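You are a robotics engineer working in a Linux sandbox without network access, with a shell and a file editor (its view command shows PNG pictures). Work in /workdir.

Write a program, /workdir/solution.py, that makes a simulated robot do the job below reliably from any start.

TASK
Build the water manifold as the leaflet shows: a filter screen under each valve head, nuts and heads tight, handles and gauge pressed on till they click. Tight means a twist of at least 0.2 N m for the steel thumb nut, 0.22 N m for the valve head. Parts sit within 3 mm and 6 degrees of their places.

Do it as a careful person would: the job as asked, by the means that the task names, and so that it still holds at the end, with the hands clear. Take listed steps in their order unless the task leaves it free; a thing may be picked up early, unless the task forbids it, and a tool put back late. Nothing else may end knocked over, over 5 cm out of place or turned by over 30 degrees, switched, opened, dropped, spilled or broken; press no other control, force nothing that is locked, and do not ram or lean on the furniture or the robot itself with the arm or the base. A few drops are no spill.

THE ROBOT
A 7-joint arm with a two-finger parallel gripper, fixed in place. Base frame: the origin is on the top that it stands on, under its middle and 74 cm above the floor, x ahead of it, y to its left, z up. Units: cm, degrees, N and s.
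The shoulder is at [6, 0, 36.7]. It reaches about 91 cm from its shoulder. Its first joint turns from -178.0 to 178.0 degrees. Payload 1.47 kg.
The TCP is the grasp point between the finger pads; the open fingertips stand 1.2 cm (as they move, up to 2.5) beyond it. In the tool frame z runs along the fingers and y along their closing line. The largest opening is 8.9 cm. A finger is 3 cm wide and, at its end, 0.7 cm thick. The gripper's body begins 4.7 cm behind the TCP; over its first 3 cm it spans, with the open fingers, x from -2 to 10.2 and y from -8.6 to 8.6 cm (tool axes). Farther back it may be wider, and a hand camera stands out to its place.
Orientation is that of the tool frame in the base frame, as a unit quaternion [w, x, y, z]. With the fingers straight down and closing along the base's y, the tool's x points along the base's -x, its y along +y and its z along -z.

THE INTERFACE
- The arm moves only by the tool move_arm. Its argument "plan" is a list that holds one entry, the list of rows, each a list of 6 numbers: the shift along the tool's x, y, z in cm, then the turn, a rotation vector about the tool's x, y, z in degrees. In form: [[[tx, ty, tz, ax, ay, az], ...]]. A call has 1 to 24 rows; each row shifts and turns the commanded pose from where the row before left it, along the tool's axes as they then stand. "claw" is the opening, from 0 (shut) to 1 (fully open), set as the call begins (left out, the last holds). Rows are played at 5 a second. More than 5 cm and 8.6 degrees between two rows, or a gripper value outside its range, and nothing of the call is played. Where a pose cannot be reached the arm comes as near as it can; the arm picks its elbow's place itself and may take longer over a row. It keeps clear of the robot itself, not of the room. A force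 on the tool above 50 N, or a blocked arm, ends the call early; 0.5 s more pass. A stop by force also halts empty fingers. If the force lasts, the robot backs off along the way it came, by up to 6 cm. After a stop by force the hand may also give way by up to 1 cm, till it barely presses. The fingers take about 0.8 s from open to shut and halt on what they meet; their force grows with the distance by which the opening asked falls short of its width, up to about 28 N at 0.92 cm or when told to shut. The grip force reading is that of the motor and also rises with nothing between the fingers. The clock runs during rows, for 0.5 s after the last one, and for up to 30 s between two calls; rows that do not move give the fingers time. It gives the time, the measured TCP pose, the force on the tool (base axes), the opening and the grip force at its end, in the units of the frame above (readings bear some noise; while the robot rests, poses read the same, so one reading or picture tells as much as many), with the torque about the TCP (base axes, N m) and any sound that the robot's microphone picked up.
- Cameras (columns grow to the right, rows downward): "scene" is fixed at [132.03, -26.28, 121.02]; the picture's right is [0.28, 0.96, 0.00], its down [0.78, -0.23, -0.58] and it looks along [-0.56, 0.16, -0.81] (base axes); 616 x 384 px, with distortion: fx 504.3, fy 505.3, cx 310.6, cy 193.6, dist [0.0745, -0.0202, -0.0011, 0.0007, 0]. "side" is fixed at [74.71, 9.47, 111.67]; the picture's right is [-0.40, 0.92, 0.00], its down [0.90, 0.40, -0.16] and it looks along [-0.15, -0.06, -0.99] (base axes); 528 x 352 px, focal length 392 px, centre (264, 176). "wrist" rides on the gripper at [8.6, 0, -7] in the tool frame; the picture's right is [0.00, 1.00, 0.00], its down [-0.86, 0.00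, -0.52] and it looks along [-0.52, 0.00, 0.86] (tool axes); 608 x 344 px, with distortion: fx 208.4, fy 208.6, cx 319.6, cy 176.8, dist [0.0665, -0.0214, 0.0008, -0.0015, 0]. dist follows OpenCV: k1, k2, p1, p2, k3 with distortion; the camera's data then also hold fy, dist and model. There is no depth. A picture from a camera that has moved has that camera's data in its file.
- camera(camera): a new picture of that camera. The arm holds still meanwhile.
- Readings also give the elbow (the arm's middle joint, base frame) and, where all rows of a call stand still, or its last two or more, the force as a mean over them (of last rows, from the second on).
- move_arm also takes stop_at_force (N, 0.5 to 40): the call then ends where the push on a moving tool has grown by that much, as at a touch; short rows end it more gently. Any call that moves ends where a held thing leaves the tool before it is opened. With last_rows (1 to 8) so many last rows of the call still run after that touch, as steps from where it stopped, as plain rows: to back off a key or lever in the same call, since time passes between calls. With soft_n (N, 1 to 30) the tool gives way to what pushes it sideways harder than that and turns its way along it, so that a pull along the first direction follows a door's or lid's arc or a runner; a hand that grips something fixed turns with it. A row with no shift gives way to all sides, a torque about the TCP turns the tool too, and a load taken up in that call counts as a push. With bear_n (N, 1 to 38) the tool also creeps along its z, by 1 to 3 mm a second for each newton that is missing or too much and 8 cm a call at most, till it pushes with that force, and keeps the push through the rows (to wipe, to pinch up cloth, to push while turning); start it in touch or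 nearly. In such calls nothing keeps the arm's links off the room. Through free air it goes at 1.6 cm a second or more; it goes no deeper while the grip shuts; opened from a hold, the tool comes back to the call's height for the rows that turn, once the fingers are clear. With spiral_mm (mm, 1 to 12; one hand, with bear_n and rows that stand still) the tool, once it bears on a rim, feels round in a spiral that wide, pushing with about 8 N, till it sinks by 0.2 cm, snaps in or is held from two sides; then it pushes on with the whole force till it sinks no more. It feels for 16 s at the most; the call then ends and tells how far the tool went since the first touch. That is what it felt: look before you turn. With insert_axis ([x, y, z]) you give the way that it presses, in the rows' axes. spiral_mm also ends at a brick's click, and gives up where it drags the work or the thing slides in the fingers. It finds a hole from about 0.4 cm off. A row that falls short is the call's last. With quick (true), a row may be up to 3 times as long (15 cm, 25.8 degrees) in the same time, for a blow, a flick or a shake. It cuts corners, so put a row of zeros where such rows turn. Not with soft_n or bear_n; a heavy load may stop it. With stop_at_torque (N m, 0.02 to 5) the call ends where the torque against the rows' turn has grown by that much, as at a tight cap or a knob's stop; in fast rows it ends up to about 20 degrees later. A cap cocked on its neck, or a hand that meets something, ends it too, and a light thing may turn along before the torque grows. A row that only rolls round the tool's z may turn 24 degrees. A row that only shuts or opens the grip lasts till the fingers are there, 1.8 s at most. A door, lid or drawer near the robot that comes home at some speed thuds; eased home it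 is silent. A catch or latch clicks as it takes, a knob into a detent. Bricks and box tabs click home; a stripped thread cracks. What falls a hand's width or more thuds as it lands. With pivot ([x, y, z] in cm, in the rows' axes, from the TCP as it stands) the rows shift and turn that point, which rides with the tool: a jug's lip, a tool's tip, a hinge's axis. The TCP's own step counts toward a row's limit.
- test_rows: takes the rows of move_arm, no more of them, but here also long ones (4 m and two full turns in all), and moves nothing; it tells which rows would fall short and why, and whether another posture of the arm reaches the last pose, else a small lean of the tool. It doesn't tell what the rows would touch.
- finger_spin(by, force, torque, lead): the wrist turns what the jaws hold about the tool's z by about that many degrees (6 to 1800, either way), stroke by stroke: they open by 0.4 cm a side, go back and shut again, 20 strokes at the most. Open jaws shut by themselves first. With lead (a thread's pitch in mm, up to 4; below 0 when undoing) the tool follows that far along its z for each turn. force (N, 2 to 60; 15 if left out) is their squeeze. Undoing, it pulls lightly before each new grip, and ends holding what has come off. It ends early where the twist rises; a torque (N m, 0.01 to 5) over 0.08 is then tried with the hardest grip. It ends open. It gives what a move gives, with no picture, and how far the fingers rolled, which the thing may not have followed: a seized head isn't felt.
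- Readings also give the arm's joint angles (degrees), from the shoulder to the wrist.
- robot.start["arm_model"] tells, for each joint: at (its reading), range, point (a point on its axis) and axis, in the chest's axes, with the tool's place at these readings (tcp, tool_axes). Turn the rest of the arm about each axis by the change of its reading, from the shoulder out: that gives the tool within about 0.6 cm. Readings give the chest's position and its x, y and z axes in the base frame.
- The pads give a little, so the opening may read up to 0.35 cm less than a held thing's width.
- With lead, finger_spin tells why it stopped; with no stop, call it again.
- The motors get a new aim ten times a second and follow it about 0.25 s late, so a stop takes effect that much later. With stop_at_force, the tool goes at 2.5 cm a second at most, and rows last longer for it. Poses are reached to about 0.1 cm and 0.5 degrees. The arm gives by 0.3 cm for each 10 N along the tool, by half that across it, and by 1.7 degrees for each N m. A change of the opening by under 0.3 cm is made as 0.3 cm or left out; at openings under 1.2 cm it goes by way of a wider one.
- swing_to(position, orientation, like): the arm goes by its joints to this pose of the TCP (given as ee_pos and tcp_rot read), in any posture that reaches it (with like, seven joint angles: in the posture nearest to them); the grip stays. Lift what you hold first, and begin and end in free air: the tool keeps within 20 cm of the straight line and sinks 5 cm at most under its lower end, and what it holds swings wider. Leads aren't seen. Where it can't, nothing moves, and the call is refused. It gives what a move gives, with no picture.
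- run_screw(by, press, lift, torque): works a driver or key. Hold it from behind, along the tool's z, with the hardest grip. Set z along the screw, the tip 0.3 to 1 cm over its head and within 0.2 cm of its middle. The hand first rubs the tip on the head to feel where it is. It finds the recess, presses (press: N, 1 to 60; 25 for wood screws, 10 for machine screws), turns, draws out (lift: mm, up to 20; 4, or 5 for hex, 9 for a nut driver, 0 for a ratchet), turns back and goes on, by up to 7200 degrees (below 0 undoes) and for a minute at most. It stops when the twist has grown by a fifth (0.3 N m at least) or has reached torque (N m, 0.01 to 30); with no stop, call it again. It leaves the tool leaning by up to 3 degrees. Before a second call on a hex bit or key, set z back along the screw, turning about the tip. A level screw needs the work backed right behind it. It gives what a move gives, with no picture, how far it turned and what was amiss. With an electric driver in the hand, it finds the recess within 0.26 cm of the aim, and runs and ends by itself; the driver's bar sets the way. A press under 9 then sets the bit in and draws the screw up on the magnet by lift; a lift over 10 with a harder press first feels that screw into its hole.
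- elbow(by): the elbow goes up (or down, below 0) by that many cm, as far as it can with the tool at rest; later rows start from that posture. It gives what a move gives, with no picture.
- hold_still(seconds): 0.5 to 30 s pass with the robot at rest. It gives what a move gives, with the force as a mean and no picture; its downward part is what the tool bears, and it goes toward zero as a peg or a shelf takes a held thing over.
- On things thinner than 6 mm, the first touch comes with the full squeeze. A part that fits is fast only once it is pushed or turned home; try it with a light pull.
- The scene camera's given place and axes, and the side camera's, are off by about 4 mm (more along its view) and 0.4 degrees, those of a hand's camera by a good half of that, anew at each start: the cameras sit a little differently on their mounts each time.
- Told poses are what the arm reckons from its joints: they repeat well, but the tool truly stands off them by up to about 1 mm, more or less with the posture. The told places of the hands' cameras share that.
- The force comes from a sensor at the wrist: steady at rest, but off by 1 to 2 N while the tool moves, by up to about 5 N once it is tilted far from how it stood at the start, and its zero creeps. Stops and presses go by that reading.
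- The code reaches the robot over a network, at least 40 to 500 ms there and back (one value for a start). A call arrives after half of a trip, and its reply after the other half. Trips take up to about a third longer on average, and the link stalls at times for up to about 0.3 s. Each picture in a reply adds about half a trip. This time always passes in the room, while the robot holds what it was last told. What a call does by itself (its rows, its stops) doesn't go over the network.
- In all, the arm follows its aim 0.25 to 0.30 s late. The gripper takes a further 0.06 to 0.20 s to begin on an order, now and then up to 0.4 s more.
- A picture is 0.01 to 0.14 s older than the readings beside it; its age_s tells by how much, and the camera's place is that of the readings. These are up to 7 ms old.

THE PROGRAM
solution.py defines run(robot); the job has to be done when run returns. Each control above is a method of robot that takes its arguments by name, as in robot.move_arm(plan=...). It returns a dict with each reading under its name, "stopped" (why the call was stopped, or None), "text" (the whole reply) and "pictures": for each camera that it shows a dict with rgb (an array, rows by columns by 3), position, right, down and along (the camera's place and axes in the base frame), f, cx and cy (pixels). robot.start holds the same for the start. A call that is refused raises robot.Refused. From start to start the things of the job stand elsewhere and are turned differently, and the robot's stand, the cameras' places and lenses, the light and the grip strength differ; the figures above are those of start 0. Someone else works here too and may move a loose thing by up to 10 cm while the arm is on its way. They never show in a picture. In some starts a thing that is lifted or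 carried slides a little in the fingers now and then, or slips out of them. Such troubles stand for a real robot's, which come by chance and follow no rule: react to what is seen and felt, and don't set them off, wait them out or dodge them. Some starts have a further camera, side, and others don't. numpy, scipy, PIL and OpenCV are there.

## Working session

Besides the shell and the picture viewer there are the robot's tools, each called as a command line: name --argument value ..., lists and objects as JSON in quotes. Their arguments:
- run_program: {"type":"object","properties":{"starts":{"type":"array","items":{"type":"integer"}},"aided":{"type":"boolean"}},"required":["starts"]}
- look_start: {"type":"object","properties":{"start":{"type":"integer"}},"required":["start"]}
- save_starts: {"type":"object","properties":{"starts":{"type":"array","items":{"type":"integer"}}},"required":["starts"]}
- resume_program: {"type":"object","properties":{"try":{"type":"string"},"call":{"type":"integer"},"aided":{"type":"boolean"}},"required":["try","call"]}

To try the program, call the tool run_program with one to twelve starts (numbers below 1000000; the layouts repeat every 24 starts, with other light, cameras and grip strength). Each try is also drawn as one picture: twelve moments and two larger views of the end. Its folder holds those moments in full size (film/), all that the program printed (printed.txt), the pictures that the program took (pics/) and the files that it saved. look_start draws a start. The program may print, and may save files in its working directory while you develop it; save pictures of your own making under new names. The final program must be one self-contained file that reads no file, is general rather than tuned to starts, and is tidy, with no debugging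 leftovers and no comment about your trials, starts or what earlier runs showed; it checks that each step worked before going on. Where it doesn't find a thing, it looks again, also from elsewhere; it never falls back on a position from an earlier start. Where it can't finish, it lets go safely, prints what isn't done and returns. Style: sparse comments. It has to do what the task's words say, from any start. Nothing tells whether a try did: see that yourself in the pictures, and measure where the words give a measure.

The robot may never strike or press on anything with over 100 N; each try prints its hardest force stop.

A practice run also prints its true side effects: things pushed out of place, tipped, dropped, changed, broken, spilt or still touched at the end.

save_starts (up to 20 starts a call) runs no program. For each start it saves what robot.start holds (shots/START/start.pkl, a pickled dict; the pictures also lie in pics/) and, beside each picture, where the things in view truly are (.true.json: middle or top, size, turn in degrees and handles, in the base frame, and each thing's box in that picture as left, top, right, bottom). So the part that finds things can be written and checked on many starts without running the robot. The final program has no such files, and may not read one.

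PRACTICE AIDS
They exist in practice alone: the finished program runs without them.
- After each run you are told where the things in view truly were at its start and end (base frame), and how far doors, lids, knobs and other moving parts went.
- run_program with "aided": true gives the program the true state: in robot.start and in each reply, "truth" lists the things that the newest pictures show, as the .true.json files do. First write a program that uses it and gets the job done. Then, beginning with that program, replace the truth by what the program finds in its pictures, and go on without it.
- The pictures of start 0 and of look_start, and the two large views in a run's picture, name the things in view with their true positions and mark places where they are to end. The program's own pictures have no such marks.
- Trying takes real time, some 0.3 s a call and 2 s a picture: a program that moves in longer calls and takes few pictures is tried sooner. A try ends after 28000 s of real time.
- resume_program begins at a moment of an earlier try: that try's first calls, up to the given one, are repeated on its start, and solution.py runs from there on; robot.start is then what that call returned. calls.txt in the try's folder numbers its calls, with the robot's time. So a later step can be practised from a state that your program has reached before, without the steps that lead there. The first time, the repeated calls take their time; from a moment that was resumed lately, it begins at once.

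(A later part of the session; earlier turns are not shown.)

View /workdir/tmp/a.png

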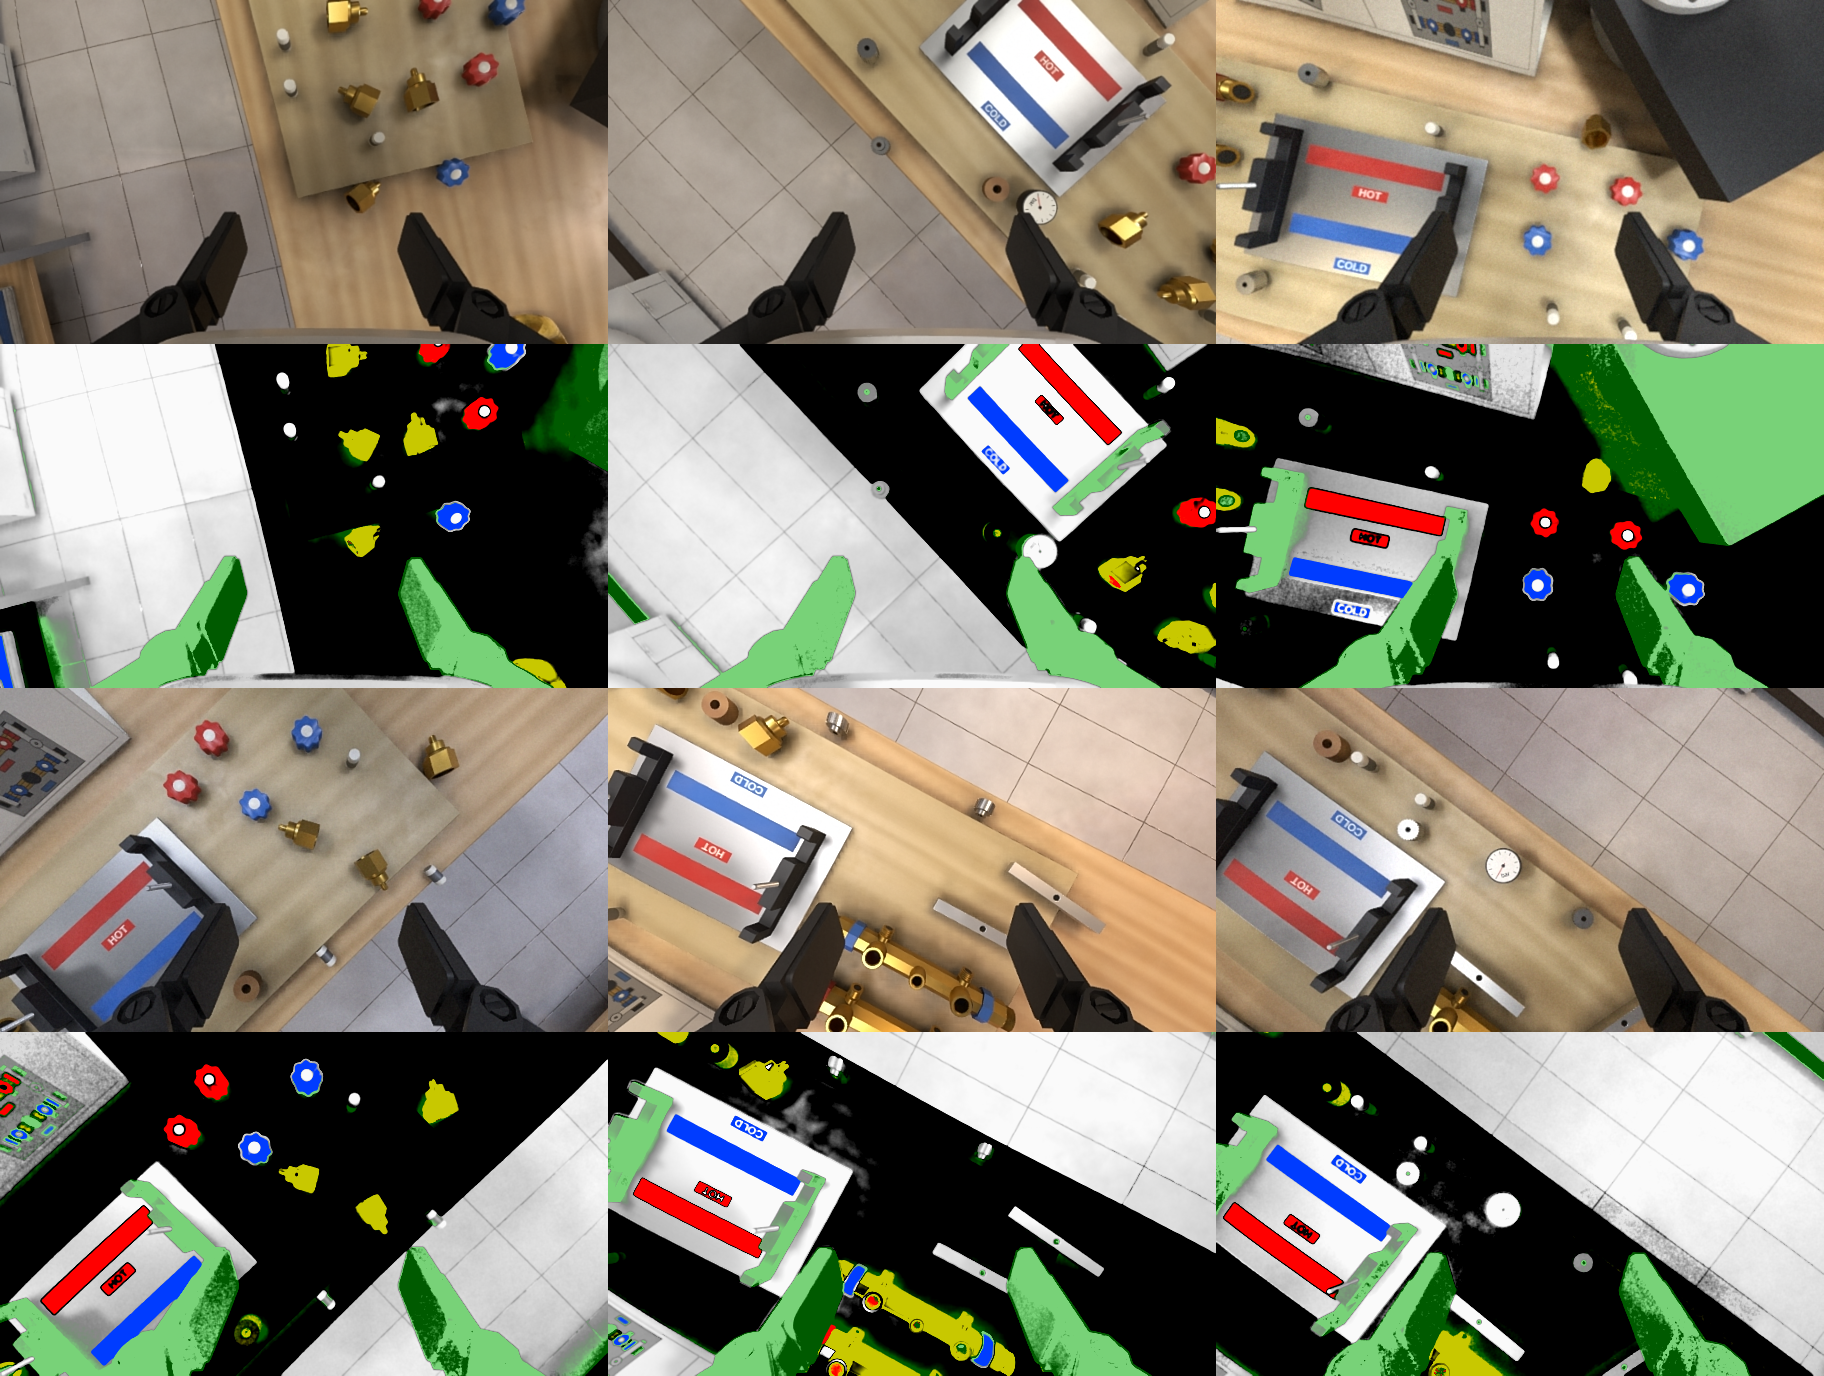

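```bash
cd /workdir && ls && wc -l src/* && cat src/p0_base.py src/p1_parts.py
```

```text
col.py
dev.py
dimfit.py
e1.py
e2.py
e3.py
e4.py
e5.py
e6.py
e7.py
exlib.py
explib.py
geo.py
m1.py
m2.py
m3.py
m4.py
m5.py
pics
runs
shots
show.py
solution.py
src
start0
t_find.py
tmp
truth.py
up.py
    2 src/devhead.py
   10 src/devtools.py
  268 src/p0_base.py
   85 src/p1_parts.py
   71 src/p2_fit.py
  110 src/p3_find.py
  267 src/p4_arm.py
   81 src/p5_look.py
  894 total
"""Builds the water manifold: bars, clamp bars, nuts, screens, valve heads, handles, gauge.

Units are cm, degrees and N. A pose is a 4 x 4 matrix in the base frame.
"""
import functools
import itertools

import cv2
import numpy as np
from scipy import ndimage, optimize
from scipy.spatial.transform import Rotation

X, Y, Z = np.eye(3)


class Trouble(Exception):
    """A step did not work out."""


# ---------------------------------------------------------------- geometry

def unit(v):
    v = np.asarray(v, float)
    return v / np.maximum(np.linalg.norm(v, axis=-1, keepdims=True), 1e-12)


def turn(axis, degrees):
    return cv2.Rodrigues(np.radians(degrees) * unit(axis))[0]


def pose(position=(0, 0, 0), rotation=None):
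    T = np.eye(4)
    T[:3, 3] = position
    if rotation is not None:
        T[:3, :3] = rotation
    return T


def flat_pose(x, y, z, yaw):
    return pose((x, y, z), turn(Z, yaw))


def frame(z, x_hint):
    z = unit(z)
    y = unit(np.cross(z, x_hint))
    return np.column_stack([np.cross(y, z), y, z])


def inverse(T):
    return pose(-T[:3, :3].T @ T[:3, 3], T[:3, :3].T)


def apply(T, points):
    return np.asarray(points, float) @ T[:3, :3].T + T[:3, 3]


def shifted(T, by):
    return pose(T[:3, 3] + by, T[:3, :3])


def nudged(T, twist):
    """T moved by twist[:3] and turned about its own origin by twist[3:] (radians)."""
    return pose(T[:3, 3] + twist[:3], cv2.Rodrigues(np.array(twist[3:], float))[0] @ T[:3, :3])


def rotvec(R):
    return Rotation.from_matrix(R).as_rotvec()


def twist_between(A, B):
    return np.r_[B[:3, 3] - A[:3, 3], rotvec(B[:3, :3] @ A[:3, :3].T)]


def distance(A, B):
    return float(np.linalg.norm(A[:3, 3] - B[:3, 3]))


def angle(a, b):
    return float(np.degrees(np.arccos(np.clip(unit(a) @ unit(b), -1, 1))))


def rotation_onto(a, b):
    axis = np.cross(a, b)
    return turn(axis if np.linalg.norm(axis) > 1e-9 else X, angle(a, b))


def heading(v):
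    return float(np.degrees(np.arctan2(v[1], v[0])))


def wrap(degrees, period=360):
    return (degrees + period / 2) % period - period / 2


class Solid:
    """A convex body between two polygons of equally many corners."""

    def __init__(self, low, high, smooth=False, colour=None):
        self.corners = np.vstack([low, high]).astype(float)
        self.smooth = smooth
        self.colour = colour

    def at(self, T):
        low, high = np.split(apply(T, self.corners), 2)
        return Solid(low, high, self.smooth, self.colour)


def box(x0, x1, y0, y1, z0, z1, colour=None):
    ring = [(x0, y0), (x1, y0), (x1, y1), (x0, y1)]
    return Solid([(*p, z0) for p in ring], [(*p, z1) for p in ring], colour=colour)


def drum(radius, z0, z1, colour=None, sides=24, top=None, phase=0):
    a = np.radians(phase + 360 * np.arange(sides) / sides)
    ring = np.c_[np.cos(a), np.sin(a), np.zeros(sides)]
    return Solid(ring * radius + Z * z0, ring * (top or radius) + Z * z1, sides > 8, colour)


class Shape:
    """A union of convex solids, with their faces and edges."""

    def __init__(self, *solids):
        self.solids = solids
        normals, offsets, starts, ends, sides, sharp = [], [], [], [], [], []
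        for solid in solids:
            low, high = np.split(solid.corners, 2)
            n, first = len(low), len(offsets)
            low_next, high_next = np.roll(low, -1, 0), np.roll(high, -1, 0)
            caps = [np.cross(r[n // 3] - r[0], r[2 * n // 3] - r[0]) for r in (low, high)]
            normal = unit(np.vstack([np.cross(low_next - low, high - low), caps]))
            anchor = np.vstack([low, low[0], high[0]])
            normal *= np.sign(np.sum(normal * (anchor - solid.corners.mean(0)), 1))[:, None]
            starts.append(first)
            normals.extend(normal)
            offsets.extend(np.sum(normal * anchor, 1))
            for i in range(n):
                ends += [(low[i], high[i]), (low[i], low_next[i]), (high[i], high_next[i])]
                sides += [(first + i, first + j) for j in ((i - 1) % n, n, n + 1)]
                sharp += [not solid.smooth, True, True]
        self.normals, self.offsets = np.array(normals), np.array(offsets)
        self.starts, self.ends = np.array(starts), np.array(ends)
        self.sides, self.sharp = np.array(sides), np.array(sharp)
        self.corners = np.vstack([s.corners for s in solids])
        self.radius = float(np.linalg.norm(self.corners, axis=1).max())

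    def gap(self, points):
        """Lower bound of each point's distance from the shape; below 0 inside."""
        heights = points @ self.normals.T - self.offsets
        return np.maximum.reduceat(heights, self.starts, axis=-1).min(-1)

    def hides(self, eye, points, shrink=0.015):
        rate = (points - eye) @ self.normals.T
        rate[np.abs(rate) < 1e-9] = 1e-9
        t = (self.offsets - shrink - self.normals @ eye) / rate
        enter = np.maximum.reduceat(np.where(rate < 0, t, 0), self.starts, axis=1)
        leave = np.minimum.reduceat(np.where(rate > 0, t, 1), self.starts, axis=1)
        return (enter < leave).any(1)

    def along_edges(self, edges, spacing):
        """Evenly spread samples of these edges, as edge numbers and fractions."""
        length = np.linalg.norm(self.ends[edges, 1] - self.ends[edges, 0], axis=1)
        total = np.cumsum(length)
        marks = np.arange(spacing / 2, total[-1], spacing)
        k = np.searchsorted(total, marks)
        return edges[k], 1 - (total[k] - marks) / length[k]

    def edge_points(self, edges, fraction):
        a, b = self.ends[edges, 0], self.ends[edges, 1]
        return a + (b - a) * fraction[:, None], unit(b - a)

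    def visible_edges(self, eye, spacing):
        front = (self.normals @ eye > self.offsets)[self.sides]
        drawn = (front[:, 0] != front[:, 1]) | (self.sharp & front.any(1))
        edges, fraction = self.along_edges(np.flatnonzero(drawn), spacing)
        seen = ~self.hides(eye, self.edge_points(edges, fraction)[0])
        return edges[seen], fraction[seen]

    def wire(self, spacing):
        return self.edge_points(*self.along_edges(np.flatnonzero(self.sharp), spacing))[0]

    def cloud(self):
        return self.wire(0.4)


def tip_depth(gap):
    """How far the fingertips stand beyond the TCP at this opening."""
    return float(np.sqrt(5.5 ** 2 - (gap / 2 - 0.9) ** 2) - 2.99)


def finger_solids(gap):
    tip, inner = tip_depth(gap), gap / 2

    def slab(x, y0, y1, z):
        return [(-x, y0, z), (x, y0, z), (x, y1, z), (-x, y1, z)]

    one = [box(-1.55, 1.55, inner, inner + 0.7, tip - 1.7, tip),
           Solid(slab(1.55, inner, inner + 1.25, tip - 4.1), slab(1.55, inner, inner + 1.0, tip - 1.7)),
           Solid(slab(1.6, inner + 0.2, inner + 3.4, tip - 6.9), slab(1.6, inner + 0.2, inner + 1.9, tip - 3.8)),
           Solid(slab(1.6, 1.2, 5.6, -9.0), slab(1.6, inner + 0.3, inner + 3.9, tip - 5.6))]
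    return one + [s.at(flat_pose(0, 0, 0, 180)) for s in one]


class View:
    """A picture with its camera's pose and lens."""

    def __init__(self, picture, tool=None, gap=None):
        self.rgb = np.ascontiguousarray(picture["rgb"])
        axes = np.column_stack([picture[k] for k in ("right", "down", "along")])
        self.told = pose(picture["position"], frame(axes[:, 2], axes[:, 0]))
        self.pose = self.told
        self.focal = np.array([picture["f"], picture.get("fy", picture["f"])])
        self.centre = np.array([picture["cx"], picture["cy"]])
        self.dist = np.array(picture.get("dist", np.zeros(5)), float)
        self.tool = tool
        self.size = np.array(self.rgb.shape[1::-1])
        self.clear = np.zeros(self.rgb.shape[:2], np.uint8)
        self.clear[3:-3, 3:-3] = 1
        if tool is not None:
            for solid in finger_solids(gap):
                self.fill(self.clear, apply(tool, solid.corners), 0)
            self.clear = cv2.erode(self.clear, np.ones((7, 7), np.uint8))

    @property
    def eye(self):
        return self.pose[:3, 3]

    def tones(self):
        return np.log(self.rgb.astype(np.float32) + 60)

    def project(self, points):
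        local = (np.asarray(points, float) - self.eye) @ self.pose[:3, :3]
        flat = local[..., :2] / np.maximum(local[..., 2:], 0.5)
        x, y = flat[..., 0], flat[..., 1]
        r2 = np.minimum(x * x + y * y, 3.2)
        k1, k2, p1, p2, k3 = self.dist
        radial = 1 + r2 * (k1 + r2 * (k2 + r2 * k3))
        bent = np.stack([x * radial + 2 * p1 * x * y + p2 * (r2 + 2 * x * x),
                         y * radial + 2 * p2 * x * y + p1 * (r2 + 2 * y * y)], -1)
        return bent * self.focal + self.centre

    def rays(self, pixels):
        bent = (np.asarray(pixels, float).reshape(-1, 1, 2) - self.centre) / self.focal
        flat = cv2.undistortPoints(bent, np.eye(3), self.dist).reshape(-1, 2)
        return unit(np.c_[flat, np.ones(len(flat))]) @ self.pose[:3, :3].T

    def on_level(self, pixels, z):
        rays = self.rays(pixels)
        return self.eye + rays * ((z - self.eye[2]) / np.minimum(rays[:, 2:], -1e-3))

    def fill(self, canvas, points, value):
        pixels = np.clip(self.project(points), -3000, 3000)
        hull = cv2.convexHull(np.round(pixels * 8).astype(np.int32))
        cv2.fillConvexPoly(canvas, hull, value, shift=3)

    def shows(self, pixels):
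        u, v = np.moveaxis(np.clip(np.round(pixels), 0, self.size - 1).astype(int), -1, 0)
        return self.clear[v, u] > 0

    def scale(self, point):
        """Pixels per cm at this point."""
        return self.focal[0] / max((point - self.eye) @ self.pose[:3, 2], 3.0)


def sample(image, pixels):
    pixels = np.asarray(pixels, np.float32)
    return cv2.remap(image, pixels[..., 0], pixels[..., 1], cv2.INTER_LINEAR, borderMode=cv2.BORDER_REPLICATE)


# ---------------------------------------------------------------- the things of the job

MAT_TOP = 1.2
MAT_SPAN = (-42, 42, -18, 14)
TABLE_EDGE = -23.0
BAR_Y, STUD_X, PORT_X, PORT_TOP = 4.4, 10.3, 5.5, 2.7
SEAT_Z, SADDLE_TOP, STUD_TOP = 2.7, 4.6, 7.7
HALF_TURN = flat_pose(0, 0, 0, 180)
ALONG_X = pose(rotation=turn(Y, 90))


def twice(*solids):
    return [*solids, *(s.at(HALF_TURN) for s in solids)]


def hole(radius, z, way=1):
    return drum(radius, z, z + 0.02 * way, "hole", sides=16)


def bracket_shape():
    saddle = twice(box(9.52, 11.1, -7.18, 7.18, 1.7, SEAT_Z, "black"),
                   box(9.52, 11.1, -3.0, 3.0, SEAT_Z, SADDLE_TOP, "black"),
                   box(9.52, 11.1, 5.8, 7.18, SEAT_Z, SADDLE_TOP, "black"),
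                   box(9.52, 11.1, -7.18, -5.8, SEAT_Z, SADDLE_TOP, "black"),
                   drum(0.27, SADDLE_TOP, STUD_TOP, "steel", sides=12).at(pose((STUD_X, 0, 0))))
    return Shape(box(-13.45, 13.45, -9.45, 8.45, MAT_TOP, 1.7, "steel"),
                 box(-8.5, 8.5, 3.2, 5.6, 1.7, 1.72, "red"),
                 box(-8.5, 8.5, -5.6, -3.2, 1.7, 1.72, "blue"), *saddle)


def bar_shape(colour):
    def octagon(flat, x0, x1, paint):
        return drum(flat / np.cos(np.pi / 8), x0, x1, paint, sides=8, phase=22.5).at(ALONG_X)

    solids = [octagon(1.3, -11.3, 11.3, "brass"),
              *twice(octagon(1.6, 8.1, 9.4, colour), drum(1.2, 11.3, 12.48, "brass").at(ALONG_X))]
    for x in (-PORT_X, PORT_X):
        solids += [s.at(pose((x, 0, 0))) for s in (drum(1.18, 0.6, PORT_TOP, "brass"), hole(0.83, PORT_TOP))]
        solids.append(drum(0.7, 1.3, 2.7, "brass").at(pose((x, 0, 0.2), turn(X, 90))))
    if colour == "blue":
        solids += [drum(0.86, 1.1, PORT_TOP, "brass"), hole(0.56, PORT_TOP)]
    return Shape(*solids)


def handle_shape(colour):
    ring = np.array([turn(Z, a) @ (1.83, y, 0) for a in (0, 90, 180, 270) for y in (-0.15, 0.15)])
    lobes = Solid(ring - 0.4 * Z, ring + 0.9 * Z, True, colour)
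    return Shape(lobes, lobes.at(flat_pose(0, 0, 0, 45)), drum(0.9, -0.9, -0.4, colour),
                 drum(0.71, 0.9, 0.94, "white"), hole(0.38, -0.9, -1))


BRACKET = bracket_shape()
HOT_BAR, COLD_BAR = bar_shape("red"), bar_shape("blue")
CLAMP = Shape(box(-6.6, 6.6, -0.75, 0.75, -0.7, 0.7, "steel"), hole(0.35, 0.7), hole(0.35, -0.7, -1))
NUT = Shape(drum(1.23, -0.4, 0.89, "steel"), drum(0.73, -0.89, -0.4, "steel"), hole(0.29, 0.89), hole(0.29, -0.89, -1))
SCREEN = Shape(drum(0.74, -0.6, 0.6, "mesh"), *(drum(0.75, 0.6 * s, 1.3 * s, "white", top=0.65) for s in (1, -1)))
HEAD = Shape(drum(1.79, -2.45, -0.2, "brass", sides=6, phase=30), drum(1.58, -0.2, 0.15, "brass", top=1.44),
             drum(1.02, 0.15, 1.32, "brass"), drum(0.34, 1.32, 2.42, "brass"), hole(1.28, -2.45, -1))
RED_HANDLE, BLUE_HANDLE = handle_shape("red"), handle_shape("blue")
GAUGE = Shape(drum(1.98, 0.4, 2.0, "black"), drum(1.83, 2.0, 2.04, "white"), drum(0.74, -0.3, 0.4, "brass"),
              drum(0.47, -2.0, -0.3, "brass"))
RING = Shape(drum(1.6, -0.7, 0.7, "brown"), hole(0.55, 0.7))

BENCH = Shape(box(-150, 150, TABLE_EDGE, 60, -4, 0), box(*MAT_SPAN, 0, MAT_TOP))
LEAFLET = Shape(Solid([(-21.1, 0, 0.4), (21.1, 0, 0.4), (21.1, 0.05, 0.4), (-21.1, 0.05, 0.4)],
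                      [(-21.1, 15.1, 26.5), (21.1, 15.1, 26.5), (21.1, 15.15, 26.5), (-21.1, 15.15, 26.5)]))
LEAFLET_STAND = Shape(Solid([(-21.2, -0.3, 0), (21.2, -0.3, 0), (21.2, 17, 0), (-21.2, 17, 0)],
                            [(-21.2, 15.1, 26.7), (21.2, 15.1, 26.7), (21.2, 17, 26.7), (-21.2, 17, 26.7)]))
SHOULDER = np.array([6.0, 0.0, 36.7])
STAND = Shape(box(-18, 12.5, -13.3, 22.2, 6.8, 10), drum(10, 0, 7, sides=12),
              drum(6.4, 10, 12, sides=12).at(pose((6, 0, 0))),
              drum(5.2, 12, 32, sides=12).at(pose((6, 0, 0))),
              drum(3.5, 10, 120, sides=12).at(pose((-10.9, 16.5, 0))))
CAMERA_MOUNT = pose((8.55, 0, -7.03), frame((-0.517, 0, 0.856), Y))


@functools.lru_cache(None)
def hand_model(gap):
    """The hand's shape and points on its edges, in the tool frame."""
    shape = Shape(*finger_solids(gap), box(-2, 2, -3, 3, -7.7, -4.7), box(-3.9, 3.9, -5.5, 5.5, -15, -7.7),
                  box(-5.6, -3.9, -2, 2, -14.5, -8), box(3.9, 8, -1.2, 1.2, -14.5, -8),
                  box(-2.2, 2.2, -2.2, 2.2, -2.7, 0).at(CAMERA_MOUNT), drum(4.4, -26, -15, sides=8))
    return shape, np.vstack([shape.corners, shape.wire(2.0)])
```

```bash
cd /workdir && cat src/p2_fit.py src/p3_find.py
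```

```text
# ---------------------------------------------------------------- fitting shapes to pictures

def outline(view, shape, T, others=(), spacing=1.5):
    """Visible edge samples of a shape: local points, pixels and pixel normals."""
    edges, fraction = shape.visible_edges(apply(inverse(T), view.eye), spacing / view.scale(T[:3, 3]))
    local, tangent = shape.edge_points(edges, fraction)
    points = apply(T, local)
    pixels = view.project(points)
    run = view.project(apply(T, local + 0.05 * tangent)) - pixels
    keep = view.shows(pixels) & (np.linalg.norm(run, axis=1) > 0.012 * view.scale(T[:3, 3]))
    for other, place in others:
        back = inverse(place)
        keep &= ~other.hides(apply(back, view.eye), apply(back, points))
    outline.last = edges[keep], fraction[keep]  #DEV
    return local[keep], pixels[keep], unit(run[keep])[:, ::-1] * (1, -1)


def find_edges(view, pixels, normals, reach):
    """The likeliest step in colour along each normal: where it lies and how clear it is."""
    steps = np.arange(-np.ceil(reach) - 1, np.ceil(reach) + 1.01, 0.5)
    line = pixels[:, None] + normals[:, None] * steps[:, None]
    side = 0.7 * normals[:, None, ::-1] * (1, -1)
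    profile = (sample(view.tones, line - side) + sample(view.tones, line + side)) / 2
    slope = np.linalg.norm(profile[:, 2:] - profile[:, :-2], axis=2)
    before, middle, after = slope[:, :-2], slope[:, 1:-1], slope[:, 2:]
    offset = steps[2:-2] + 0.25 * (before - after) / np.minimum(before - 2 * middle + after, -1e-6)
    clarity = middle ** 2 / (middle ** 2 + 0.2 ** 2) * ((middle >= before) & (middle > after))
    best = np.argmax(clarity * middle ** 0.3 * np.exp(-np.minimum((offset / reach) ** 2, 30)), 1)
    rows = np.arange(len(best))
    return np.clip(offset[rows, best], -2 * reach, 2 * reach), clarity[rows, best]


def match_edges(view, shape, T, reach, others=()):
    local, pixels, normals = outline(view, shape, T, others)
    if not len(local):
        return local, pixels, normals, np.zeros(0)
    offset, clarity = find_edges(view, pixels, normals, reach)
    return local, pixels + normals * offset[:, None], normals, clarity


def edge_errors(view, T, marks):
    local, pixels, normals, _ = marks
    return np.sum((view.project(apply(T, local)) - pixels) * normals, 1)


def robust_step(errors, x, weights, spread, slack):
    """Gauss-Newton steps on errors(x), with x held to about +-slack."""
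    base = errors(x)
    J = np.column_stack([(errors(x + d) - base) / 1e-4 for d in 1e-4 * np.eye(len(x))])
    prior = np.diag((2.0 / np.asarray(slack, float)) ** 2)
    step = np.zeros(len(x))
    for _ in range(4):
        w = weights / (1 + ((base + J @ step) / spread) ** 2)
        step = -np.linalg.solve(J.T @ (J * w[:, None]) + prior, J.T @ (w * base) + prior @ x)
    return x + step


def fit(views, shape, place, slack, others=(), reaches=(4, 3, 2, 1.5, 1.2)):
    """The pose place(x) at which the shape's edges lie best on those in the views."""
    x = np.zeros(len(slack))
    for reach in reaches:
        marks = [match_edges(v, shape, place(x), reach, others) for v in views]

        def errors(trial):
            T = place(trial)
            return np.concatenate([edge_errors(v, T, m) for v, m in zip(views, marks)])

        x = robust_step(errors, x, np.concatenate([m[3] for m in marks]), 0.4 * reach, slack)
    return place(x)


# ---------------------------------------------------------------- finding the bracket and the leaflet

def ramp(value, low, high):
    return np.clip((value - low) / (high - low), 0, 1)


def level_grid(xs, ys, z):
    return np.stack([*np.meshgrid(xs, ys), np.full((len(ys), len(xs)), z)], -1)


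def log_colours(view):
    return np.log(cv2.GaussianBlur(view.rgb.astype(np.float32), (0, 0), 0.6) + 8)


def spot_bracket(views):
    """The bracket's rough pose, from its red and blue stripes; None if they don't show."""
    xs, ys = np.arange(-30, 100, 0.5), np.arange(-85, 85, 0.5)
    grid = level_grid(xs, ys, 1.7)
    maps = []
    for view in views:
        pixels = view.project(grid)
        r, g, b = np.moveaxis(sample(log_colours(view), pixels), -1, 0) * view.shows(pixels)
        maps.append((ramp(r - g - np.abs(g - b), 0.15, 0.5), ramp(b - r, 0.2, 0.55)))
    best = (0.4, None)
    offsets = level_grid(*[np.arange(-14, 14.1, 0.5)] * 2, 0)
    for yaw in range(0, 360, 4):
        local = offsets @ turn(Z, yaw)
        stripes = [(np.abs(local[..., 0]) < 8.5) & (np.abs(local[..., 1] - y) < 1.2) for y in (BAR_Y, -BAR_Y)]
        plate = (np.abs(local[..., 0]) < 11) & (np.abs(local[..., 1]) < 8)
        kernels = [s / s.sum() - 1.5 * (plate & ~s) / (plate & ~s).sum() for s in stripes]
        score = np.zeros(grid.shape[:2])
        for colours in maps:
            red, blue = (np.maximum(cv2.filter2D(c, -1, k), 0) for c, k in zip(colours, kernels))
            score += red * blue
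        row, column = np.unravel_index(score.argmax(), score.shape)
        if score[row, column] > best[0]:
            best = (score[row, column], flat_pose(xs[column], ys[row], 0, yaw))
    return best[1]


def sliding(T):
    """Poses that differ from T by a level shift and a turn about the vertical."""
    return lambda x: nudged(T, np.array([x[0], x[1], 0, 0, 0, x[2]]))


def calibrate(views, bracket):
    """The hand camera's error of mounting and the bracket's pose, fitted together."""
    def settle(x):
        error = nudged(np.eye(4), x[3:])
        for view in views:
            view.pose = view.told @ error
        return error, sliding(bracket)(x)

    x = np.zeros(9)
    for reach in (7, 5, 4, 3, 2, 1.5, 1.2, 1.2):
        marks = [match_edges(v, BRACKET, settle(x)[1], reach) for v in views]

        def errors(trial):
            T = settle(trial)[1]
            return np.concatenate([edge_errors(v, T, m) for v, m in zip(views, marks)])

        x = robust_step(errors, x, np.concatenate([m[3] for m in marks]), 0.4 * reach,
                        [3, 3, 0.2] + [0.5] * 3 + [0.012] * 3)
    return settle(x)


def edge_support(view, shape, T, others=()):
    """For each visible edge sample, how clearly the picture has an edge there."""
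    _, pixels, normals = outline(view, shape, T, others)
    if not len(pixels):
        return np.zeros(0)
    offset, clarity = find_edges(view, pixels, normals, 1.5)
    return clarity * np.exp(-(offset / 0.9) ** 2)


def mat_colours(view, bench):
    """The picture's log colours relative to those of the mat."""
    colours = log_colours(view)
    spots = level_grid(np.arange(-41, 41.1, 1), np.arange(-17, 13.1, 1), MAT_TOP)
    pixels = view.project(apply(bench, spots))
    bare = view.shows(pixels) & ((np.abs(spots[..., 0]) > 15) | (np.abs(spots[..., 1]) > 11))
    return colours - np.median(sample(colours, pixels)[bare] if bare.sum() > 20 else colours.reshape(-1, 3), 0)


def find_leaflet(views, bench):
    """The pose of the leaflet's stand: a pale, printed board that rises from the wooden top."""
    slope = np.array([0, 15.1, 26.1])
    across = np.linspace(-19.5, 19.5, 9)
    board = [x * X + s * slope + 0.4 * Z for x in across for s in (0.03, 0.15, 0.4, 0.7, 0.95)]
    wood = [(x, -1.2, 0) for x in across] + [(x, y, 0) for x in (-22.5, 22.5) for y in (-1, 0, 1)]
    probes = np.array(board + wood)
    weights = np.r_[np.full(len(board), 1 / len(board)), np.full(len(wood), -1 / len(wood))]
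    pale = [ramp(c[..., 2] - c[..., 0], 0.05, 0.2) * ramp(c[..., 1], -1.0, -0.6)
            for c in (mat_colours(v, bench) for v in views)]
    spots = level_grid(np.arange(-50, 50, 1.5), np.arange(0, 38, 1.0), 0).reshape(-1, 1, 3)
    yaws = np.arange(-36, 37, 3)
    score = np.zeros((len(yaws), len(spots)))
    for (i, yaw), (view, image) in itertools.product(enumerate(yaws), zip(views, pale)):
        pixels = view.project(apply(bench, spots + probes @ turn(Z, yaw).T))
        score[i] += ((sample(image, pixels) - 0.5) * view.shows(pixels)) @ weights
    found = []
    for _ in range(8):
        i, j = np.unravel_index(score.argmax(), score.shape)
        score[np.ix_(np.abs(yaws - yaws[i]) < 5, np.linalg.norm(spots - spots[j], axis=2)[:, 0] < 2.5)] = -9
        T = bench @ flat_pose(*spots[j, 0], yaws[i])
        T = fit(views, LEAFLET, sliding(T), [5, 5, 0.2], reaches=(8, 6, 4, 3, 2, 1.5))
        found.append((sum(edge_support(v, LEAFLET, T).sum() / v.scale(T[:3, 3]) for v in views), T))
    return max(found, key=lambda f: f[0])[1]
```

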